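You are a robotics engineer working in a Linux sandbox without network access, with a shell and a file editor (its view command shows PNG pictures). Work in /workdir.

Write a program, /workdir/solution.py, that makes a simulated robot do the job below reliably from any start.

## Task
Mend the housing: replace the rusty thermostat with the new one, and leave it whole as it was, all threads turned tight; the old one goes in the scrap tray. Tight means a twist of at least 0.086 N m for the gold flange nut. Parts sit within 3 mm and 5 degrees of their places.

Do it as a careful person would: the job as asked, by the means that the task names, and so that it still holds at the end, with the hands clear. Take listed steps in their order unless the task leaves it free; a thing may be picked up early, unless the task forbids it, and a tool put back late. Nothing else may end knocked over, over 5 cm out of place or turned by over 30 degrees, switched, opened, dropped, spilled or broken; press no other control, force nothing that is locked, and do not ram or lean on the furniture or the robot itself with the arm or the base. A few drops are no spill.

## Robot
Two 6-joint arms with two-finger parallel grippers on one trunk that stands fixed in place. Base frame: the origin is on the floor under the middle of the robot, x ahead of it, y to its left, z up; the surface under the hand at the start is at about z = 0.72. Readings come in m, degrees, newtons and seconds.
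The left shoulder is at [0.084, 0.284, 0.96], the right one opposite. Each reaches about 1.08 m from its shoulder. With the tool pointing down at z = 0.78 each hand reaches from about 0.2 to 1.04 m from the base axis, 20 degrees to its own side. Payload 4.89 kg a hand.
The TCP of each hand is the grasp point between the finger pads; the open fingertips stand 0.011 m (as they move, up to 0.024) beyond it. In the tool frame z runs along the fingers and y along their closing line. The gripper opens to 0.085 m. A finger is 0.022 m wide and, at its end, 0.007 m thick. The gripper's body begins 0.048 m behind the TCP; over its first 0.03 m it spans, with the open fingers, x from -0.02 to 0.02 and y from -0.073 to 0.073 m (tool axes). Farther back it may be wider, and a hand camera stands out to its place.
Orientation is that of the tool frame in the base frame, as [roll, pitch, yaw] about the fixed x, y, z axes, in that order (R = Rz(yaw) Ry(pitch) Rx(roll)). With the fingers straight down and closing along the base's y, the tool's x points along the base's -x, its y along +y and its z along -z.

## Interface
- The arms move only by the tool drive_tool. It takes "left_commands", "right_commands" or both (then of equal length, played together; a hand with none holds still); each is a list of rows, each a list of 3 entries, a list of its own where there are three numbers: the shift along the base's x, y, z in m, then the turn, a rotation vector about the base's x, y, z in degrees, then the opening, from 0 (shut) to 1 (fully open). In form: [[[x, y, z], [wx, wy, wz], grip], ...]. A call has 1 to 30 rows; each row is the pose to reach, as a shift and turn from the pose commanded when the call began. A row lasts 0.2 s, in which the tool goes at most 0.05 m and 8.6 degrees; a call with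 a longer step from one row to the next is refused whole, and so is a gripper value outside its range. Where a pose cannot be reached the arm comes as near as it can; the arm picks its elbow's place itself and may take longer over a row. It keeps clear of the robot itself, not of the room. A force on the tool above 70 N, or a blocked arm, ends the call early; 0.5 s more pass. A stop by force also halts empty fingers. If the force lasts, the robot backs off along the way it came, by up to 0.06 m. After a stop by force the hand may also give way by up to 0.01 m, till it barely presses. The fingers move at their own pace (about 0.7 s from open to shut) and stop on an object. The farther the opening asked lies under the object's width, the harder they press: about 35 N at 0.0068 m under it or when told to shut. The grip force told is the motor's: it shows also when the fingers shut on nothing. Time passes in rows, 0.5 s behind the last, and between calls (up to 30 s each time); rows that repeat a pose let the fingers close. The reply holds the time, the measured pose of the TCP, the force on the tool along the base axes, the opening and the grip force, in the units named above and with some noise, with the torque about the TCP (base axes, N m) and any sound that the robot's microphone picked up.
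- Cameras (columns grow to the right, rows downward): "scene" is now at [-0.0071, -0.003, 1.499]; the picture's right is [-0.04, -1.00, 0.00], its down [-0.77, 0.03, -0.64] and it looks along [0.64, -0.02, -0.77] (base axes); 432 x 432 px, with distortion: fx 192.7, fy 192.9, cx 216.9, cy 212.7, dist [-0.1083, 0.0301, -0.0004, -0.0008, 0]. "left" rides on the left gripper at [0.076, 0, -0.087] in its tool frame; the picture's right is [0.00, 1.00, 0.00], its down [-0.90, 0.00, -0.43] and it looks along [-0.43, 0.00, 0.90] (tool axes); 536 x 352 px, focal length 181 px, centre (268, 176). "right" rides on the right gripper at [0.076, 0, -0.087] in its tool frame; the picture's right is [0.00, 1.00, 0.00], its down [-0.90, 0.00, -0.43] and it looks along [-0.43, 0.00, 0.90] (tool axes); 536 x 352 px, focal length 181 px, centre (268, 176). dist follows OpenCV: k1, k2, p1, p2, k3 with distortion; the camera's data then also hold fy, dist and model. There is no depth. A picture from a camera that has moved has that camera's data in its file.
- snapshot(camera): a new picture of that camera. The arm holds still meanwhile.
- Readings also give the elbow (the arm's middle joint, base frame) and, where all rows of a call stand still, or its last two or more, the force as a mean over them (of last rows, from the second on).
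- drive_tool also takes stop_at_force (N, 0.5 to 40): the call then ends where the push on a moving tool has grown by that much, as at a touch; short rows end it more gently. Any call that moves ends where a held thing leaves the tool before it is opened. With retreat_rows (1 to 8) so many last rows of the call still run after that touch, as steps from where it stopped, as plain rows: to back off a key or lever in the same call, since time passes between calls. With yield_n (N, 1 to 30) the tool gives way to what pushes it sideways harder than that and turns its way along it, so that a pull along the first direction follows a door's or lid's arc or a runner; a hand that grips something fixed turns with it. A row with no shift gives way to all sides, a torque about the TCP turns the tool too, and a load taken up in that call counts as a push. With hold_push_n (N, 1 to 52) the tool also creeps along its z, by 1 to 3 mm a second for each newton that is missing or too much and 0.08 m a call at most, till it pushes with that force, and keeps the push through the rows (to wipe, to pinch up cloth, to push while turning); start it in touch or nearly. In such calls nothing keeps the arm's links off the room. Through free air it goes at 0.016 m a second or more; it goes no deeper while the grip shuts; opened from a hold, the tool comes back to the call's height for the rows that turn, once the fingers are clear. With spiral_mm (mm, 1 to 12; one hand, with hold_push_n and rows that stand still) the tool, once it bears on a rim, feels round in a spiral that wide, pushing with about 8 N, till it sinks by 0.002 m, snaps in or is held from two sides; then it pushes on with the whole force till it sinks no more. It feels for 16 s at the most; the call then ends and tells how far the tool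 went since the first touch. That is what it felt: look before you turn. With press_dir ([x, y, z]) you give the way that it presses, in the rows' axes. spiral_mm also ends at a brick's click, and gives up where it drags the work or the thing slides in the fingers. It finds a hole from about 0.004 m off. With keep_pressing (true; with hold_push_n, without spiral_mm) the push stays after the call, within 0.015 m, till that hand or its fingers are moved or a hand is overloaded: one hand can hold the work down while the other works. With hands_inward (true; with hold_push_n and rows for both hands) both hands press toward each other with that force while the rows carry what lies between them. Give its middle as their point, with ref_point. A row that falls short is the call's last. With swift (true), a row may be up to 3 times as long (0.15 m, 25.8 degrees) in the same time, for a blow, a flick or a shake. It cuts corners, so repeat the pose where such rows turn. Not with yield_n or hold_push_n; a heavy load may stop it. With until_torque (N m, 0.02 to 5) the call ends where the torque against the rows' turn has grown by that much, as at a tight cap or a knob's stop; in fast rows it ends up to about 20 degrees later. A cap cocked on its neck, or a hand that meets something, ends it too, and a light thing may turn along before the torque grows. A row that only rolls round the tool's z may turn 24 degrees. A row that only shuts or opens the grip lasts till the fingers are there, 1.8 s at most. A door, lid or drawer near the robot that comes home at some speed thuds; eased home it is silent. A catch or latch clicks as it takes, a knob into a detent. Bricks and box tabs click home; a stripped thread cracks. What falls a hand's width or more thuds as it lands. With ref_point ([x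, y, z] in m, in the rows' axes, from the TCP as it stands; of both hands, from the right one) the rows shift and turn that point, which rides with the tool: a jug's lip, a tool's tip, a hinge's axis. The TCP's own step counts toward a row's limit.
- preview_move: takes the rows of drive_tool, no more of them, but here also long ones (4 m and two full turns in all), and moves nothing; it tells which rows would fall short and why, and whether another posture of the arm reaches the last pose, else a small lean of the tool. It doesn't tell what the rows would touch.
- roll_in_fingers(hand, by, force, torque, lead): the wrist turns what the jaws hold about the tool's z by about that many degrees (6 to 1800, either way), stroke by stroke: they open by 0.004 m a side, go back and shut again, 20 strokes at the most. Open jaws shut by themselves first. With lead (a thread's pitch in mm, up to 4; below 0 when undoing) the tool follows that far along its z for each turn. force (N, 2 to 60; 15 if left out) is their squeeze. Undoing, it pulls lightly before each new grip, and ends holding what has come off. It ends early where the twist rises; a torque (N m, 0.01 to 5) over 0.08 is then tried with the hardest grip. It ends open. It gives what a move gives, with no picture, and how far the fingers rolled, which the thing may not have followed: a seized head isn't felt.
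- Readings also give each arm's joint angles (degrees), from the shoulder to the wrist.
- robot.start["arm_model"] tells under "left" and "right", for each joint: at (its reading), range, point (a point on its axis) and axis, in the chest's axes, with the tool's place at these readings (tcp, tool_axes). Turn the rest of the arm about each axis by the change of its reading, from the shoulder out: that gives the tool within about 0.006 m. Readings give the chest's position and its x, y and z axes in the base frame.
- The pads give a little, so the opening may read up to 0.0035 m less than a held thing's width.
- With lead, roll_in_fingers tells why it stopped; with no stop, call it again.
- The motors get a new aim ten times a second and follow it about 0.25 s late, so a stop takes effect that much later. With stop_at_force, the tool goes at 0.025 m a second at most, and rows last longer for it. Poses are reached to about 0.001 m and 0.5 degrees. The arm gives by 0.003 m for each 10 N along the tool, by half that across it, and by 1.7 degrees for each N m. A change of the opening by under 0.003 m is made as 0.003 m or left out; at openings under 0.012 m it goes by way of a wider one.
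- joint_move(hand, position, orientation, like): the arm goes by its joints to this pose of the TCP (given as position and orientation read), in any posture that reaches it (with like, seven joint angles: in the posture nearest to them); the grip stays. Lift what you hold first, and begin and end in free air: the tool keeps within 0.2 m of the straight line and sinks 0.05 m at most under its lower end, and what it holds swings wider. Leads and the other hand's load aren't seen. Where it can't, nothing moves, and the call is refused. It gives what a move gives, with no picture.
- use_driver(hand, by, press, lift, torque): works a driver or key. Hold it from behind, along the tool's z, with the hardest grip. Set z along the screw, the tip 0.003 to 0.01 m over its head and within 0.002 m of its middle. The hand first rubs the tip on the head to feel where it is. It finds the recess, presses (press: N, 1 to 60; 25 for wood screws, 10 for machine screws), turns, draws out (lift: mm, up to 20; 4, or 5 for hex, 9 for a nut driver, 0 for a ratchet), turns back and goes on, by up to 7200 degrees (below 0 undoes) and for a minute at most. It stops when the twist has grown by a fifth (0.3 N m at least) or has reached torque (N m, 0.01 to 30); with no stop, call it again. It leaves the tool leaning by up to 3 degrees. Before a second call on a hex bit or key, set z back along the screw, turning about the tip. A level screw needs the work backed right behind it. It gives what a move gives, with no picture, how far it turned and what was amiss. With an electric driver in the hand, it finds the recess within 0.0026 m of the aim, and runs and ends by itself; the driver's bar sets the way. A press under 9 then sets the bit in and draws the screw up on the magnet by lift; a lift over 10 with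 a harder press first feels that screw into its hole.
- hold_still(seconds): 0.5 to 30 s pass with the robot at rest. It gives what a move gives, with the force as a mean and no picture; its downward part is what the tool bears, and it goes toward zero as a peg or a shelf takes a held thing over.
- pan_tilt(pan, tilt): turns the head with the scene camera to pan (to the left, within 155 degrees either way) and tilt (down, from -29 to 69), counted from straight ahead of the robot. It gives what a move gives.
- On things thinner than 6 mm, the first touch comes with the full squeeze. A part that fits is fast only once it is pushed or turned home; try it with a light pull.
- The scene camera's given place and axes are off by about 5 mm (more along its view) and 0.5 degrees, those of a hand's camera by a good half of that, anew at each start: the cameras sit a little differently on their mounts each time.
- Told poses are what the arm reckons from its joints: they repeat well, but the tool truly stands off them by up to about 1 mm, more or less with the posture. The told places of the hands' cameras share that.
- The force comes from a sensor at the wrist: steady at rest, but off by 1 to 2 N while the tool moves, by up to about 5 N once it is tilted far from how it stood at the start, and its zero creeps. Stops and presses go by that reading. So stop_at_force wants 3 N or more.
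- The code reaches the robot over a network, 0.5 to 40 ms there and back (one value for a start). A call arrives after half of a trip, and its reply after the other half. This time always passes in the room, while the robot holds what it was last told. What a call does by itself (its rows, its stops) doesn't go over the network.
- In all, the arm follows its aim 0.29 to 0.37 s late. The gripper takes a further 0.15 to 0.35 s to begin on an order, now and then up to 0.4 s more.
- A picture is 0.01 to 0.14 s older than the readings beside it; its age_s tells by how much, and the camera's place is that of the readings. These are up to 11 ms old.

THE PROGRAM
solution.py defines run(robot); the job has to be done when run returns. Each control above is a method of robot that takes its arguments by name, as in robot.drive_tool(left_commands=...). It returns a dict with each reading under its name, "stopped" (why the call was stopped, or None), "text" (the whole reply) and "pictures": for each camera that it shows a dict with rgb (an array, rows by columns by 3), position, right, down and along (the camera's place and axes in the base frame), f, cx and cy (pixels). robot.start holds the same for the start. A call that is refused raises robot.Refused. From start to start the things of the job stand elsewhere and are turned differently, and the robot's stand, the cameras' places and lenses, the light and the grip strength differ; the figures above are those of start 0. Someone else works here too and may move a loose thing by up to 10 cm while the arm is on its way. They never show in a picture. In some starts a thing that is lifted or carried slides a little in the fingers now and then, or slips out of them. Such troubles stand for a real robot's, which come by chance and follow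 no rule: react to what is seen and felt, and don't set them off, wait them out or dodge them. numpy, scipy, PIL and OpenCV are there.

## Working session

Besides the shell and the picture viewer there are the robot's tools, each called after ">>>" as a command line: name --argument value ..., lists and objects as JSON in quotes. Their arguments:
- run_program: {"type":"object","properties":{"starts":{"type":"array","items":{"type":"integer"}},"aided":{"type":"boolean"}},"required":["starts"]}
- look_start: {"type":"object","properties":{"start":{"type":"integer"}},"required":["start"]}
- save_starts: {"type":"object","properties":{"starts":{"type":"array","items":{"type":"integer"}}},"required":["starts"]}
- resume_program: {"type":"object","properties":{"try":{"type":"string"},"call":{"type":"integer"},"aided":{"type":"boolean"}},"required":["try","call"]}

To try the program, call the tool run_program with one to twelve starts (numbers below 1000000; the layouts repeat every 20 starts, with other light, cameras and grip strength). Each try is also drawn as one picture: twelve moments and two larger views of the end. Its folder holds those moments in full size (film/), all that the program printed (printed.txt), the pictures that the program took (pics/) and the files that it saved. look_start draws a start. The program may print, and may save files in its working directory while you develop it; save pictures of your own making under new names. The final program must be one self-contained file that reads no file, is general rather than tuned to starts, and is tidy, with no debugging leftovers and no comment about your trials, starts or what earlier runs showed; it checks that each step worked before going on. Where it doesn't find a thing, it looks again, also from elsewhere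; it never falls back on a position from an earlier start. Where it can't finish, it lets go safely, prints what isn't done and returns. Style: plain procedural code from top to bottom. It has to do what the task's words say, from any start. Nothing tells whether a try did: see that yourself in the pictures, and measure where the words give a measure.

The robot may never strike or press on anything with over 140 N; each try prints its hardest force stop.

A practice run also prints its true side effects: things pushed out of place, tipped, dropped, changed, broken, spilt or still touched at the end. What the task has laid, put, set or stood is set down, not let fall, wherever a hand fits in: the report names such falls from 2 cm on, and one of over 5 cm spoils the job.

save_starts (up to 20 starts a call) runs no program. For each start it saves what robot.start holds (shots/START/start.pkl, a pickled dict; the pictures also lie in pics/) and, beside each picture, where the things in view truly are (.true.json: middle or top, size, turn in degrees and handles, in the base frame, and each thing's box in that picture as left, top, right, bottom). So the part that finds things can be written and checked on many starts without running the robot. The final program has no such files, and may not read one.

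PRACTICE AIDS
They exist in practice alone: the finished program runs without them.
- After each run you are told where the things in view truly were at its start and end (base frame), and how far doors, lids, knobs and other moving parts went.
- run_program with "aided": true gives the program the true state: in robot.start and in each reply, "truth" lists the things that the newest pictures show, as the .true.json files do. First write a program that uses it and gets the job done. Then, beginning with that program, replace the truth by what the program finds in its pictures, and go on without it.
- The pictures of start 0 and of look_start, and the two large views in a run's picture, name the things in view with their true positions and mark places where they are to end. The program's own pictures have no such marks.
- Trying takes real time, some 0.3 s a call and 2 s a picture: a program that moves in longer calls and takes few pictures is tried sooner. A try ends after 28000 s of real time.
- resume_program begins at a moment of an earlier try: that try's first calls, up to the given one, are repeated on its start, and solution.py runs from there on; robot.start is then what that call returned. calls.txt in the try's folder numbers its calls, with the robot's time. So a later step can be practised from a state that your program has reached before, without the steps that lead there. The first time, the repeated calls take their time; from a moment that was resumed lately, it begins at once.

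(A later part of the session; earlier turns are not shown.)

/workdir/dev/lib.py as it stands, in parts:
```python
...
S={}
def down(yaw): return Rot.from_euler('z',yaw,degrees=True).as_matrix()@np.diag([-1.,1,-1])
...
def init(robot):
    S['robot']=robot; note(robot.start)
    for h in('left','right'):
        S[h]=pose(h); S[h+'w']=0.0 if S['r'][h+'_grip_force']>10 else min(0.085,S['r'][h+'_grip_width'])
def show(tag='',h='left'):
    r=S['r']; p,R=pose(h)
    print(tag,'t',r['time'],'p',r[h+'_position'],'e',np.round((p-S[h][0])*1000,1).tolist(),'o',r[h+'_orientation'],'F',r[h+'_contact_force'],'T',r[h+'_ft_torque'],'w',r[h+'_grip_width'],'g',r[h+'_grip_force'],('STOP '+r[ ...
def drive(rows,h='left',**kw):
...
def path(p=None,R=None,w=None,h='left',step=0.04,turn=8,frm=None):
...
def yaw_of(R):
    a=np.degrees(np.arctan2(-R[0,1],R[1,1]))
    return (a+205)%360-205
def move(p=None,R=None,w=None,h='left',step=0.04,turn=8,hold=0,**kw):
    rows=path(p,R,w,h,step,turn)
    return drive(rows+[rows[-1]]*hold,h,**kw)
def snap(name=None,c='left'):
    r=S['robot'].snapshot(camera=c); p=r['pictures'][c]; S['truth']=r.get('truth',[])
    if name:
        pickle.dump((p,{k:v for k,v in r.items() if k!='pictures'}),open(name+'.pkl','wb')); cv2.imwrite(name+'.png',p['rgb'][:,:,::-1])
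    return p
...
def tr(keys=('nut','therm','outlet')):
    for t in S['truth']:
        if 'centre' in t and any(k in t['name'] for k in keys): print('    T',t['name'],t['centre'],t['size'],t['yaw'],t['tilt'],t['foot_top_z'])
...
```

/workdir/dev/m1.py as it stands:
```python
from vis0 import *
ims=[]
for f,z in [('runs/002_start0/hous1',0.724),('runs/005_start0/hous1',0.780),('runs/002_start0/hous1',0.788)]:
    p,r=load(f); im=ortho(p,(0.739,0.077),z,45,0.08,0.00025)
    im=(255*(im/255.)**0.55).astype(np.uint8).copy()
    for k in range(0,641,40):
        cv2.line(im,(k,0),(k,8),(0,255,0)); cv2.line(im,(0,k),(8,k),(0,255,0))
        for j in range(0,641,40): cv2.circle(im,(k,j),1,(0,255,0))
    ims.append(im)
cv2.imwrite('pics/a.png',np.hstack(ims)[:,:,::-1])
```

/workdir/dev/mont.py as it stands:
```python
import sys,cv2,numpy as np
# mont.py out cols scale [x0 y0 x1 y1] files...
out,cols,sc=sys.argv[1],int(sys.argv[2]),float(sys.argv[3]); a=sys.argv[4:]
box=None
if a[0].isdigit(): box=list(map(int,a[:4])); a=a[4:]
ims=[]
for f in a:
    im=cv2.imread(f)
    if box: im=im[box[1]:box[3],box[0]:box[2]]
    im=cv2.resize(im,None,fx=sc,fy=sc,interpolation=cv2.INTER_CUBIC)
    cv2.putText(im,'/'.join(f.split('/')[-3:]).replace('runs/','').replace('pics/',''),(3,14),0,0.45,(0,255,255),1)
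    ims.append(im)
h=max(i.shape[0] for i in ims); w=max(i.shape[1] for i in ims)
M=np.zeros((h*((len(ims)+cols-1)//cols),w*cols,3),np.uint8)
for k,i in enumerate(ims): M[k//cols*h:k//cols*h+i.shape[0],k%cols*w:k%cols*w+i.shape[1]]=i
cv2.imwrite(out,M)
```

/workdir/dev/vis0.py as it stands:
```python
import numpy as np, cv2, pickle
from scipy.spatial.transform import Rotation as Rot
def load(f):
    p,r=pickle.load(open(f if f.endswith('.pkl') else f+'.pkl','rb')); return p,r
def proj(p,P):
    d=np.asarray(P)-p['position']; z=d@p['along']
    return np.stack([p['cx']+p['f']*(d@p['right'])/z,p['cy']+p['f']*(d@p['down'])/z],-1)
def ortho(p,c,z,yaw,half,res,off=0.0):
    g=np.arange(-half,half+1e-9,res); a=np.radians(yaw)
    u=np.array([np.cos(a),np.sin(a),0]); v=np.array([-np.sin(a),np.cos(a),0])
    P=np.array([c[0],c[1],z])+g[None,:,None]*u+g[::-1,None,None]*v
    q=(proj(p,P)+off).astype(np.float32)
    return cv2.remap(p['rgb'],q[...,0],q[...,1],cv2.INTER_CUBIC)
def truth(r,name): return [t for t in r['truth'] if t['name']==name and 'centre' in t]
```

View /workdir/pics/a.png

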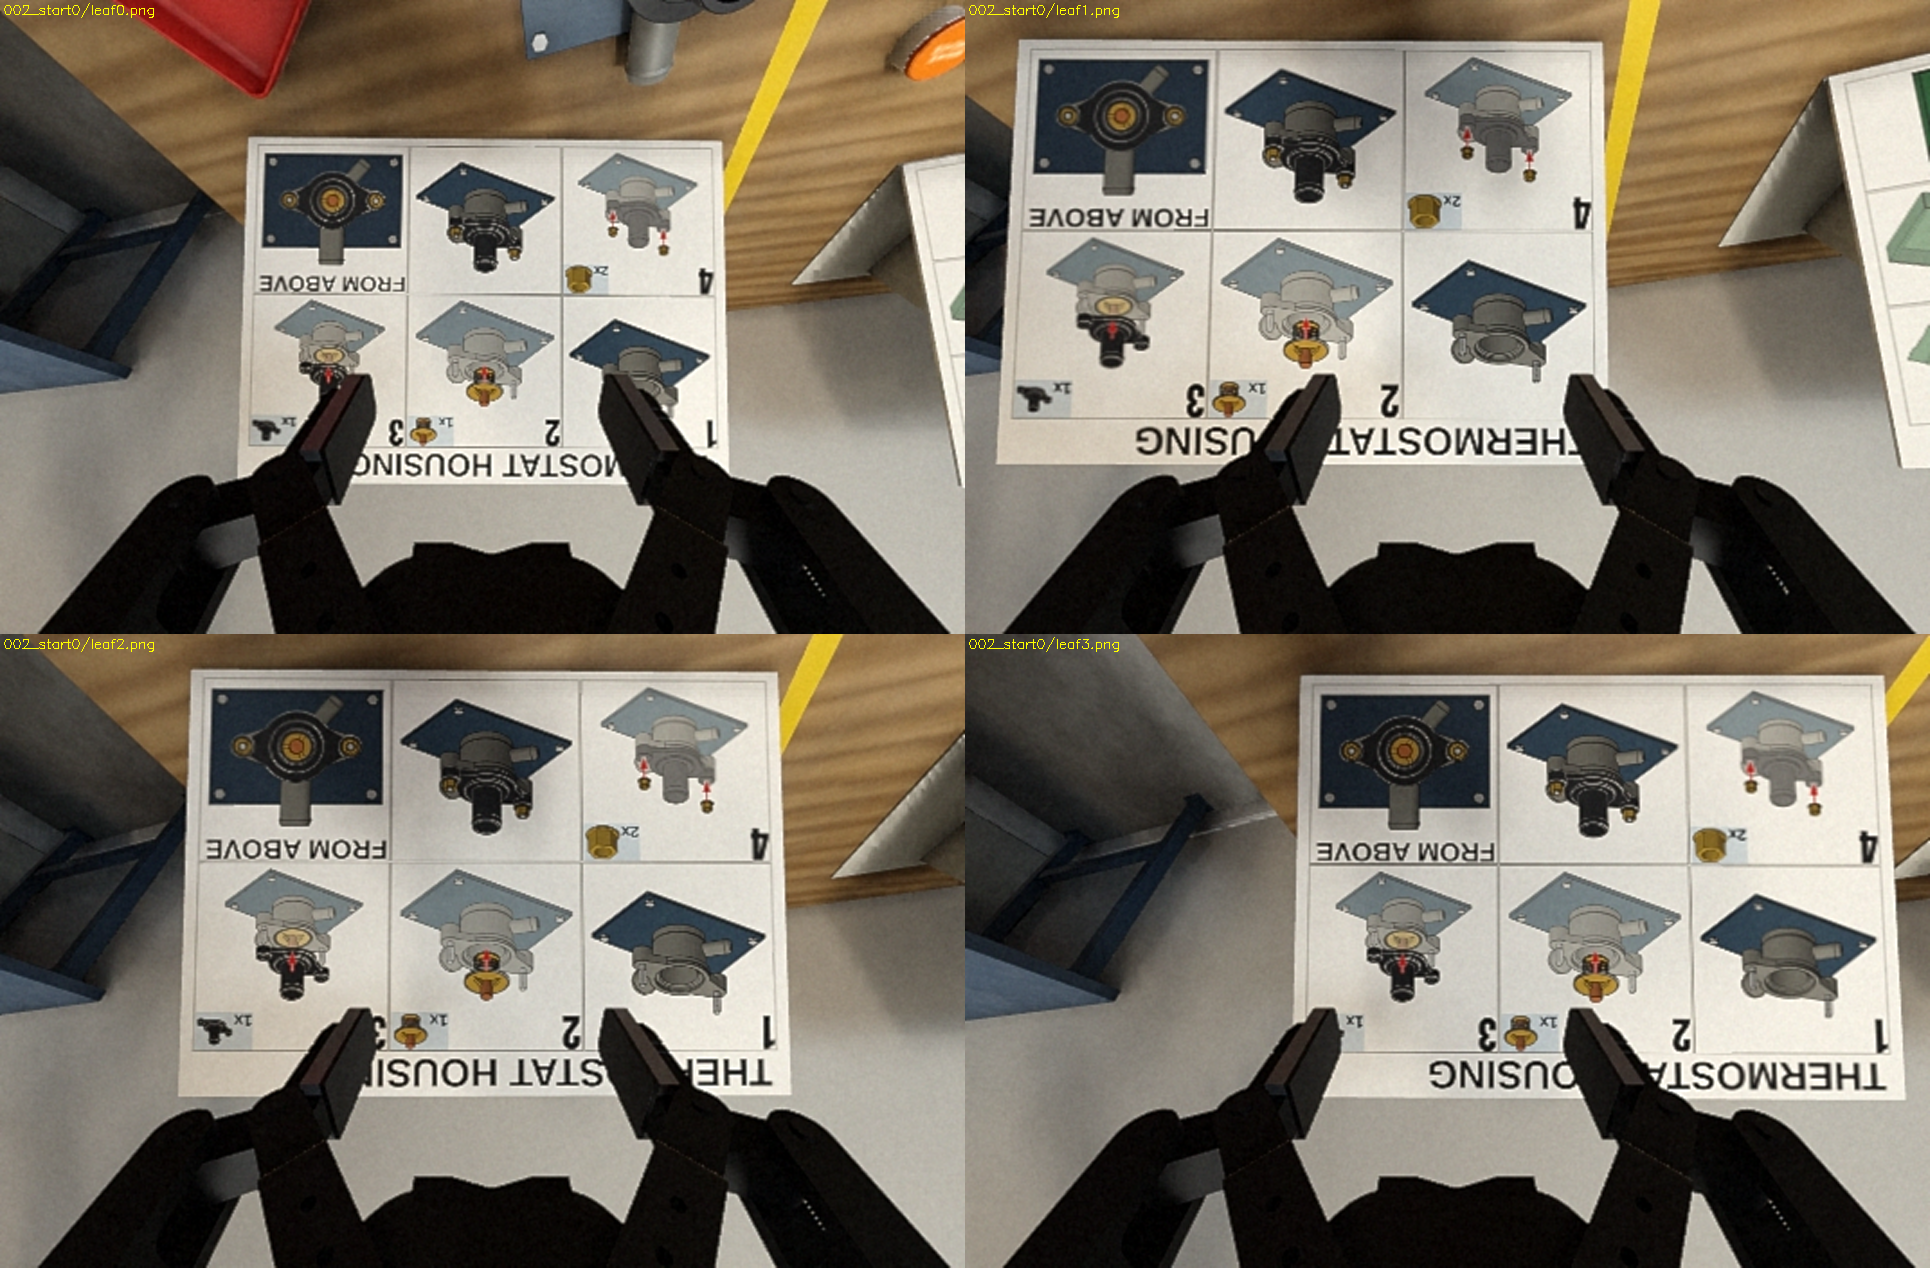

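```bash
cd /workdir; python3 dev/m1.py && echo ok
```

```text
ok
```

View /workdir/pics/a.png

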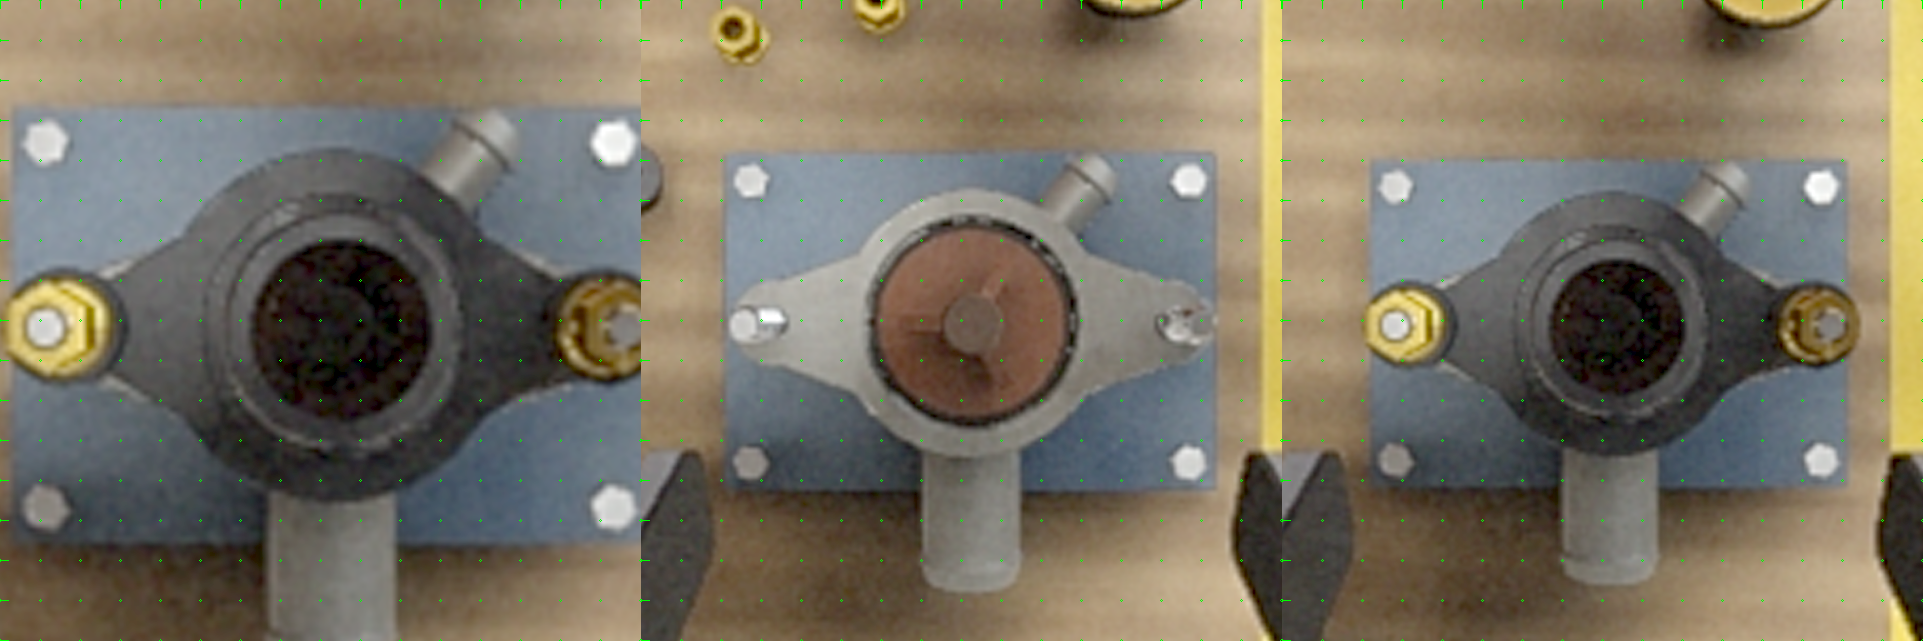

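```bash
cd /workdir; grep -n snapshot runs/005_start0/calls.txt | head -20; cat > dev/e6.py <<'E'
def run(robot):
    init(robot)
    N=np.array([0.7037,0.0420]); u=np.array([1,1])/2**.5; v=np.array([1,-1])/2**.5
    for off in (0*u,0.0008*u,0.0015*u,0.0025*u,0.001*v,0.002*v,0*u):
        move([*(N+off),0.838],down(-45),hold=1); show('above %s'%off)
        move([*(N+off),0.822],step=0.002,stop_at_force=4); show('  touch')
        move(S['left'][0]+[0,0,-0.001],hold=2); show('  push')
        snap(); tr(['nut'])
        move(S['left'][0]+[0,0,0.012])
    move([*N,0.836],down(75),turn=24)
    move([*N,0.822],step=0.002,stop_at_force=4); show('  touch')
    z=S['left'][0][2]-0.001
    move([*N,z])
    for k in range(14):
        if k<8:
            move(R=down(-165),turn=24); show('turned %d'%k)
        else:
            for j in range(8):
                move(R=down(75-30*(j+1)),turn=8,hold=2,until_torque=0.3); show('  slow %d %d'%(k,j))
                if S['r']['stopped']: break
            if S['r']['stopped']: break
        z-=0.00125*240/360
        rows=path(w=0.022)
        rows+=path(R=down(75),turn=24,frm=rows[-1])
        rows+=path([*N,max(z,0.8212)],frm=rows[-1])
        rows+=path(w=0,frm=rows[-1])
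        drive(rows)
    snap(); tr(['nut'])
    for j in range(10):
        move(R=down(yaw_of(S['left'][1])-4),turn=2,hold=2); show('  more')
    snap(); tr(['nut'])
E
cat dev/lib.py dev/e6.py > solution.py
```

```text
37:37 88.5 s snapshot
40:40 91.2 s snapshot
46:46 97.9 s snapshot
82:82 182.0 s snapshot
85:85 184.7 s snapshot
93:93 193.3 s snapshot
96:96 195.8 s snapshot
99:99 199.2 s snapshot
102:102 202.3 s snapshot
104:104 203.8 s snapshot
110:110 209.7 s snapshot
113:113 212.7 s snapshot
115:115 214.3 s snapshot
117:117 216.4 s snapshot
119:119 220.1 s snapshot
```

>>> resume_program --try "005_start0" --call 40 --aided true

```text
start 0: the program ran to its end; ended at 227 s after 76 calls; force stops 0; side effects: ts nut1 is still touched; picture: runs/007_start0/film.png
truly, at the start (base frame, m): new thermostat middle [0.692, 0.193, 0.745], turned 22.0 degrees; coolant outlet middle [0.739, 0.077, 0.809], turned -135.0 degrees; gold flange nut middle [0.774, 0.112, 0.799], turned -135.0 degrees; gold flange nut middle [0.704, 0.042, 0.799], turned -135.0 degrees; scrap tray top [0.52, -0.064, 0.724], turned -104.0 degrees; leaflet middle [0.775, -0.166, 0.853], turned -149.0 degrees; scrap tray middle [0.52, -0.064, 0.735], turned -104.0 degrees; piston middle [0.762, 0.27, 0.733], turned 135.0 degrees; inner pad middle [0.815, 0.322, 0.728], turned -45.0 degrees; green box left front ear middle [0.891, 0.435, 0.721], turned to -0.0 degrees (shut 90.0, open 0.0); dust boot middle [0.841, 0.186, 0.728], turned 135.0 degrees; outer pad middle [0.903, 0.234, 0.728], turned -43.0 degrees; green box inner wall middle [0.943, 0.309, 0.721], turned to -0.0 degrees (shut 90.0, open 0.0)
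truly, at the end (base frame, m): new thermostat middle [0.692, 0.193, 0.745], turned 22.0 degrees; coolant outlet middle [0.739, 0.077, 0.809], turned -135.0 degrees; gold flange nut middle [0.704, 0.042, 0.799], turned 78.0 degrees; scrap tray top [0.52, -0.064, 0.724], turned -104.0 degrees; leaflet middle [0.775, -0.166, 0.853], turned -149.0 degrees; dust boot middle [0.841, 0.186, 0.728], turned 135.0 degrees; scrap tray middle [0.52, -0.064, 0.735], turned -104.0 degrees; piston middle [0.762, 0.27, 0.733], turned 135.0 degrees; grease tub middle [0.955, 0.137, 0.732], turned -135.0 degrees; outer pad middle [0.903, 0.234, 0.728], turned -43.0 degrees; inner pad middle [0.815, 0.322, 0.728], turned -45.0 degrees; green box inner wall middle [0.943, 0.309, 0.721], turned to -0.0 degrees (shut 90.0, open 0.0); green box wall top middle [0.962, 0.328, 0.721], turned to -0.0 degrees (shut 90.0, open 0.0); green box front wall middle [0.981, 0.348, 0.721], turned to -0.0 degrees (shut 90.0, open 0.0); green box left front ear middle [0.891, 0.435, 0.721], turned to -0.0 degrees (shut 90.0, open 0.0)
truly, parts that move: green box left front ear turns from 90 (shut) to 0 (open) degrees: -0 at the start, -0 to -0 on the way, -0 at the end; green box inner wall turns from 90 (shut) to 0 (open) degrees: -0 at the start, -0 to -0 on the way, -0 at the end; green box wall top turns from 90 (shut) to 0 (open) degrees: -0 at the start, -0 to -0 on the way, -0 at the end; green box front wall turns from 90 (shut) to 0 (open) degrees: -0 at the start, -0 to -0 on the way, -0 at the end; green box right front ear turns from 90 (shut) to 0 (open) degrees: -0 at the start, -0 to -0 on the way, -0 at the end
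[179.7, -0.2, 134.7] F [-0.2, 3.3, 0.3] T [0.01, 0.02, 0.04] w 0.0128 g 35.0  
  slow 8 4 t 200.9 p [0.7035, 0.0431, 0.8214] e [-0.2, 1.1, -0.0] o [179.8, -0.3, 104.5] F [-0.5, 5.8, 1.0] T [0.12, 0.01, 0.02] w 0.0128 g 34.5  
  slow 8 5 t 202.8 p [0.7039, 0.0431, 0.8214] e [0.2, 1.1, -0.0] o [179.9, -0.3, 74.5] F [-0.8, 5.6, 1.0] T [0.13, -0.07, 0.03] w 0.0128 g 34.4  
  slow 8 6 t 204.6 p [0.7043, 0.0428, 0.8213] e [0.6, 0.8, -0.1] o [179.7, -0.4, 44.7] F [2.9, 5.5, 0.4] T [0.07, -0.05, 0.04] w 0.0128 g 35.2  
  slow 8 7 t 206.5 p [0.7045, 0.0425, 0.8212] e [0.8, 0.5, -0.2] o [179.8, -0.5, 14.7] F [2.5, 3.1, 0.5] T [-0.06, -0.06, 0.05] w 0.0128 g 34.7  
  slow 9 0 t 212.5 p [0.7031, 0.0412, 0.8217] e [0.0, 0.0, 0.0] o [179.8, -0.2, -128.6] F [-0.1, 0.1, 0.3] T [-0.03, -0.04, -0.09] w 0.0132 g 34.3 STOP stopped in row 4 (left hand): the torque grew by the amount  
    T gold flange nut [0.704, 0.042, 0.799] [0.017, 0.017, 0.011] 82.0 0 [0.794, 0.805]
  more t 214.2 p [0.7029, 0.0413, 0.8215] e [-0.2, 0.1, -0.2] o [-179.9, 0.1, -132.0] F [0.2, -0.8, -0.3] T [-0.02, -0.02, 0.26] w 0.0132 g 35.2  
  more t 215.7 p [0.7028, 0.0414, 0.8215] e [-0.3, 0.2, -0.2] o [-179.9, 0.1, -136.0] F [-0.3, 0.7, 1.6] T [0.06, -0.03, 0.24] w 0.0136 g 35.2  
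  more t 217.1 p [0.7028, 0.0414, 0.8214] e [-0.3, 0.2, -0.3] o [-179.9, 0.1, -139.9] F [-0.3, 0.7, 0.8] T [-0.14, -0.11, 0.2] w 0.014 g 34.8  
  more t 218.6 p [0.7027, 0.0415, 0.8214] e [-0.4, 0.3, -0.3] o [-179.9, 0.1, -144.0] F [-0.6, 0.5, 0.5] T [-0.12, -0.01, 0.23] w 0.0144 g 34.8  
  more t 220.0 p [0.7027, 0.0415, 0.8214] e [-0.4, 0.3, -0.3] o [-179.9, 0.1, -147.8] F [-1.0, 0.6, 0.8] T [-0.03, -0.06, 0.23] w 0.0144 g 34.5  
  more t 221.5 p [0.7026, 0.0416, 0.8214] e [-0.5, 0.4, -0.3] o [180.0, 0.1, -152.1] F [-1.0, 0.7, 0.5] T [-0.1, -0.09, 0.19] w 0.0148 g 34.8  
  more t 222.9 p [0.7029, 0.0417, 0.8214] e [-0.2, 0.5, -0.3] o [179.9, 0.0, -156.0] F [-0.7, -0.1, 1.0] T [-0.05, -0.06, 0.2] w 0.0148 g 35.2  
  more t 224.4 p [0.7026, 0.0416, 0.8214] e [-0.5, 0.4, -0.3] o [179.8, 0.0, -160.1] F [-1.3, 0.6, 0.9] T [-0.03, 0.01, 0.14] w 0.0148 g 35.1  
  more t 226.0 p [0.7029, 0.0418, 0.8214] e [-0.2, 0.6, -0.3] o [179.7, 0.2, -164.0] F [-0.8, 2.7, 0.9] T [0.02, 0.08, 0.11] w 0.0148 g 34.9  
  more t 227.4 p [0.7024, 0.0418, 0.8214] e [-0.7, 0.6, -0.3] o [179.8, 0.1, -168.2] F [-1.3, 2.4, 0.1] T [0.0, -0.09, 0.05] w 0.0148 g 34.6  
    T gold flange nut [0.704, 0.042, 0.799] [0.017, 0.017, 0.011] 78.0 0 [0.794, 0.805]
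```

```bash
cd /workdir; cat runs/007_start0/printed.txt | grep -v "0.774, 0.112" | cut -c1-175 | sed 's/\[0.017, 0.017, 0.011\]//; s/gold flange//' | head -42
```

```text
above [0. 0.] t 92.3 p [0.7035, 0.0417, 0.8383] e [-0.2, -0.3, 0.3] o [179.9, 0.1, 134.8] F [-0.4, 0.0, 0.4] T [-0.01, -0.06, 0.02] w 0.0128 g 35.3  
  touch t 94.3 p [0.7039, 0.0422, 0.8283] e [0.0, 0.0, 0.0] o [179.8, 0.0, 134.8] F [-0.3, 0.4, 0.6] T [-0.01, -0.08, 0.04] w 0.0128 g 34.5 STOP stopped in row 7 (left hand): 
  push t 95.5 p [0.7039, 0.0422, 0.8283] e [0.0, 0.0, 1.0] o [179.8, 0.1, 134.8] F [-0.6, 0.6, 3.1] T [-0.03, -0.07, 0.02] w 0.0128 g 34.3  
    T  nut [0.704, 0.042, 0.807]  -15.0 0 [0.801, 0.812]
above [0.00056569 0.00056569] t 97.7 p [0.7045, 0.042, 0.8383] e [0.2, -0.6, 0.3] o [-179.9, -0.1, 134.8] F [0.1, -0.4, 0.1] T [0.05, 0.01, 0.01] w 0.0128 g 34.8  
  touch t 99.6 p [0.704, 0.0421, 0.8285] e [0.0, 0.0, 0.0] o [-179.9, -0.2, 134.8] F [-1.2, 0.1, 0.4] T [0.03, -0.1, 0.04] w 0.0128 g 35.1 STOP stopped in row 7 (left hand): t
  push t 100.8 p [0.704, 0.0421, 0.8285] e [0.0, 0.0, 1.0] o [-179.9, -0.1, 134.8] F [-1.2, 0.2, 2.8] T [0.02, -0.12, 0.05] w 0.0128 g 34.5  
    T  nut [0.704, 0.042, 0.807]  -15.0 0 [0.801, 0.812]
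above [0.00106066 0.00106066] t 102.8 p [0.7048, 0.0431, 0.8384] e [0.0, 0.0, 0.4] o [-179.9, -0.1, 134.8] F [-0.3, 0.2, 0.0] T [-0.02, -0.06, 0.0] w 0.0128 g 34.9  
  touch t 104.5 p [0.7043, 0.0423, 0.8295] e [0.0, 0.0, 0.0] o [-179.8, -0.1, 134.8] F [-2.0, -1.3, -1.0] T [0.01, 0.06, 0.01] w 0.0128 g 34.2 STOP stopped in row 6 (left hand
  push t 105.8 p [0.7051, 0.0426, 0.8315] e [0.8, 0.3, 3.0] o [-179.8, 0.0, 135.3] F [-0.5, -0.7, 1.9] T [0.0, 0.0, 0.0] w 0.0128 g 34.5  
    T  nut [0.704, 0.042, 0.81]  -15.0 0 [0.805, 0.816]
above [0.00176777 0.00176777] t 107.8 p [0.7062, 0.0443, 0.8406] e [0.7, 0.5, 2.6] o [179.9, 0.3, 135.3] F [-0.1, -0.1, 0.0] T [0.01, -0.02, 0.01] w 0.0128 g 34.9  
  touch t 109.5 p [0.7064, 0.0442, 0.8331] e [0.0, 0.0, 0.0] o [179.9, 0.3, 135.3] F [-0.2, 0.2, 1.0] T [-0.03, -0.04, 0.02] w 0.0128 g 35.2 STOP stopped in row 6 (left hand):
  push t 110.7 p [0.7064, 0.0442, 0.833] e [0.0, 0.0, 0.9] o [179.9, 0.3, 135.3] F [0.0, 0.3, 2.8] T [-0.02, 0.02, 0.02] w 0.0128 g 34.5  
    T  nut [0.706, 0.044, 0.812]  -15.0 1 [0.806, 0.817]
above [ 0.00070711 -0.00070711] t 112.7 p [0.7038, 0.0416, 0.8385] e [-0.6, 0.3, 0.5] o [-179.8, -0.1, 135.3] F [-0.3, -0.1, 0.4] T [0.01, -0.03, 0.02] w 0.0128 g 34.5  
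  touch t 114.6 p [0.704, 0.0421, 0.8285] e [0.0, 0.0, 0.0] o [-179.8, -0.1, 135.3] F [-0.5, 0.3, 0.3] T [0.0, -0.03, 0.02] w 0.0128 g 34.8 STOP stopped in row 7 (left hand): 
  push t 115.8 p [0.704, 0.0421, 0.8285] e [0.0, 0.0, 1.0] o [-179.8, -0.1, 135.3] F [-0.6, 0.3, 2.7] T [0.0, -0.05, 0.03] w 0.0128 g 34.5  
    T  nut [0.704, 0.042, 0.807]  -15.0 0 [0.801, 0.812]
above [ 0.00141421 -0.00141421] t 117.9 p [0.7056, 0.04, 0.8379] e [0.5, -0.6, -0.1] o [-179.8, -0.1, 134.8] F [-0.2, 0.0, 0.0] T [-0.01, -0.04, 0.01] w 0.0128 g 34.6  
  touch t 119.4 p [0.7055, 0.04, 0.8331] e [0.0, 0.0, 0.0] o [-179.8, -0.1, 134.8] F [-0.1, 0.1, 0.8] T [-0.02, 0.0, 0.03] w 0.0128 g 34.3 STOP stopped in row 5 (left hand): t
  push t 120.7 p [0.7055, 0.04, 0.8331] e [0.0, 0.0, 1.0] o [-179.8, -0.1, 134.8] F [0.0, 0.3, 2.7] T [-0.02, 0.01, 0.02] w 0.0128 g 34.9  
    T  nut [0.705, 0.04, 0.811]  -15.0 0 [0.806, 0.817]
above [0. 0.] t 122.6 p [0.7033, 0.0422, 0.8384] e [-0.4, 0.2, 0.4] o [179.9, 0.3, 134.8] F [-0.4, -0.1, -0.1] T [-0.01, -0.04, 0.01] w 0.0128 g 35.2  
  touch t 124.5 p [0.7037, 0.0423, 0.8289] e [0.0, 0.0, 0.0] o [179.9, 0.3, 134.8] F [0.1, 0.1, 0.9] T [-0.01, -0.04, 0.02] w 0.0128 g 34.9 STOP stopped in row 7 (left hand): 
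  push t 125.7 p [0.7037, 0.0423, 0.8289] e [0.0, 0.0, 1.0] o [179.9, 0.3, 134.8] F [-0.2, 0.5, 3.0] T [-0.02, -0.01, 0.02] w 0.0128 g 35.0  
    T  nut [0.704, 0.042, 0.807]  -15.0 0 [0.801, 0.812]
  touch t 130.3 p [0.7039, 0.0423, 0.8291] e [0.0, 0.0, 0.0] o [-180.0, -0.1, -104.7] F [-0.3, 0.6, 0.4] T [-0.03, -0.03, 0.02] w 0.0128 g 34.6 STOP stopped in row 6 (left han
turned 0 t 134.2 p [0.7035, 0.0421, 0.8283] e [-0.2, 0.1, 0.2] o [180.0, 0.0, 14.8] F [-0.7, 3.8, 0.6] T [-0.05, -0.06, 0.03] w 0.0128 g 34.7  
turned 1 t 141.3 p [0.7039, 0.0424, 0.8267] e [0.2, 0.4, -0.6] o [179.9, -0.3, 14.4] F [3.2, 2.2, -0.2] T [0.16, -0.08, 0.0] w 0.0128 g 35.0  
turned 2 t 149.1 p [0.7047, 0.0426, 0.8257] e [1.0, 0.6, -0.7] o [179.9, -0.3, 14.8] F [2.9, 0.9, 0.1] T [-0.02, -0.11, 0.02] w 0.0128 g 34.4  
turned 3 t 156.2 p [0.7039, 0.0424, 0.8248] e [0.2, 0.4, -0.8] o [179.9, -0.5, 14.7] F [3.8, 1.6, 0.1] T [0.02, -0.08, 0.04] w 0.0128 g 35.0  
turned 4 t 164.1 p [0.7045, 0.0424, 0.8241] e [0.8, 0.4, -0.7] o [179.9, -0.3, 14.6] F [2.6, 2.5, 0.0] T [-0.05, -0.24, 0.02] w 0.0128 g 34.5  
turned 5 t 171.2 p [0.7044, 0.0424, 0.8233] e [0.7, 0.4, -0.6] o [179.9, -0.4, 14.7] F [3.2, 2.0, 0.3] T [0.01, -0.08, 0.02] w 0.0128 g 34.5  
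turned 6 t 179.2 p [0.7046, 0.0428, 0.8223] e [0.9, 0.8, -0.8] o [179.7, -0.4, 14.5] F [3.0, 2.0, 0.0] T [-0.11, -0.1, 0.01] w 0.0128 g 34.7  
turned 7 t 186.7 p [0.7043, 0.0425, 0.8214] e [0.6, 0.5, -0.9] o [179.8, -0.4, 14.9] F [3.6, 1.7, 0.9] T [-0.13, -0.14, 0.02] w 0.0128 g 35.1  
  slow 8 0 t 193.5 p [0.703, 0.0415, 0.8221] e [-0.7, -0.5, 0.7] o [179.8, -0.1, -135.1] F [-0.8, 1.0, 0.7] T [-0.06, -0.03, -0.01] w 0.0128 g 35.1  
  slow 8 1 t 195.3 p [0.7028, 0.0419, 0.8216] e [-0.9, -0.1, 0.2] o [179.8, -0.2, -165.3] F [-3.9, 1.6, 0.7] T [-0.05, -0.01, 0.04] w 0.0128 g 34.5  
  slow 8 2 t 197.2 p [0.7028, 0.0424, 0.8215] e [-0.9, 0.4, 0.1] o [179.7, -0.2, 164.5] F [-3.5, 3.5, 1.1] T [0.04, 0.09, 0.04] w 0.0128 g 34.9  
  slow 8 3 t 199.0 p [0.703, 0.0429, 0.8215] e [-0.7, 0.9, 0.1] o [179.7, -0.2, 134.7] F [-0.2, 3.3, 0.3] T [0.01, 0.02, 0.04] w 0.0128 g 35.0  
  slow 8 4 t 200.9 p [0.7035, 0.0431, 0.8214] e [-0.2, 1.1, -0.0] o [179.8, -0.3, 104.5] F [-0.5, 5.8, 1.0] T [0.12, 0.01, 0.02] w 0.0128 g 34.5  
```

```bash
cd /workdir; cat > dev/m2.py <<'E'
from vis0 import *
import glob
np.set_printoptions(precision=2,suppress=True,linewidth=200)
def samp(p,P):
    q=np.round(proj(p,np.array(P))).astype(int); return np.median(p['rgb'][q[:,1],q[:,0]].astype(float),0)
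u=np.array([1,1,0])/2**.5; v=np.array([-1,1,0])/2**.5
for s in range(1,13):
    p,r=load(f'runs/006_start{s}/ov1'); H=np.array(truth(r,'coolant outlet')[0]['centre']); H[2]=0.72
    w=samp(p,[H+a*u+b*v for a in np.linspace(-.25,0,20) for b in np.linspace(0.07,0.18,20)])
    pl=samp(p,[H+a*u+b*v for a in np.linspace(-.07,-0.03,10) for b in np.linspace(0.01,0.035,10)])
    tp=samp(p,[H+0.105*u+b*v for b in np.linspace(0.07,0.15,10)])
    T=np.array(truth(r,'new thermostat')[0]['centre']); T[2]=0.752
    th=samp(p,[T+0.016*(np.cos(a)*u+np.sin(a)*v) for a in np.linspace(0,6.28,30)])
    Y=np.array(truth(r,'scrap tray')[0]['centre'])
    ty=samp(p,[Y+0.02*(np.cos(a)*u+np.sin(a)*v) for a in np.linspace(0,6.28,30)])
    print(s,'wood',w,w/w[1],'plate',pl/w,'tape',tp/w,'therm',th/w,'tray',ty/w)
E
python3 dev/m2.py; python3 dev/mont.py pics/b.png 6 2.2 198 96 338 236 $(for s in 1 2 4 7 8 11; do echo runs/006_start$s/t0.png; done)  $(for s in 1 2 4 7 8 11; do echo runs/006_start$s/t1.png; done) $(for s in 1 2 4 7 8 11; do echo runs/006_start$s/h1.png; done)
```

```text
1 wood [134.5 101.   68. ] [1.33 1.   0.67] plate [0.77 1.1  1.81] tape [1.7  1.84 0.87] therm [0.7  0.59 0.18] tray [1.08 0.3  0.37]
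2 wood [94. 69. 44.] [1.36 1.   0.64] plate [0.69 1.09 1.93] tape [1.78 1.96 0.85] therm [0.99 0.93 0.42] tray [1.2  0.33 0.41]
3 wood [117.  75.  49.] [1.56 1.   0.65] plate [0.63 1.11 2.  ] tape [1.84 2.42 1.15] therm [1.76 2.16 1.18] tray [1.23 0.53 0.74]
4 wood [109.   77.5  46. ] [1.41 1.   0.59] plate [0.85 1.25 2.24] tape [1.87 2.1  0.95] therm [1.21 1.15 0.51] tray [0.96 0.25 0.3 ]
5 wood [128.  94.  55.] [1.36 1.   0.59] plate [0.87 1.26 2.16] tape [1.88 2.1  0.97] therm [1.11 0.97 0.45] tray [1.2  0.39 0.49]
6 wood [112.  80.  48.] [1.4 1.  0.6] plate [0.69 1.02 1.85] tape [1.74 1.93 0.84] therm [1.16 1.13 0.48] tray [1.14 0.35 0.46]
7 wood [117.  95.  67.] [1.23 1.   0.71] plate [0.88 1.27 2.04] tape [1.87 2.03 0.9 ] therm [1.85 1.94 1.11] tray [1.13 0.31 0.37]
8 wood [133.  99.  62.] [1.34 1.   0.63] plate [0.71 1.05 1.78] tape [1.73 1.9  0.87] therm [1.03 0.98 0.4 ] tray [1.19 0.42 0.55]
9 wood [111.5  88.   59. ] [1.27 1.   0.67] plate [0.71 1.05 1.78] tape [1.74 1.88 0.83] therm [0.68 0.58 0.19] tray [1.23 0.37 0.47]
10 wood [121.  82.  49.] [1.48 1.   0.6 ] plate [0.62 0.95 1.69] tape [1.83 2.04 0.95] therm [1.68 1.77 0.94] tray [0.98 0.26 0.33]
11 wood [126.  52.  41.] [2.42 1.   0.79] plate [0.58 1.46 2.1 ] tape [1.74 3.19 1.13] therm [0.67 0.95 0.21] tray [1.31 0.84 0.9 ]
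12 wood [114.5  84.   53. ] [1.36 1.   0.63] plate [0.77 1.14 1.96] tape [1.71 1.85 0.8 ] therm [0.77 0.62 0.21] tray [1.23 0.32 0.4 ]
```

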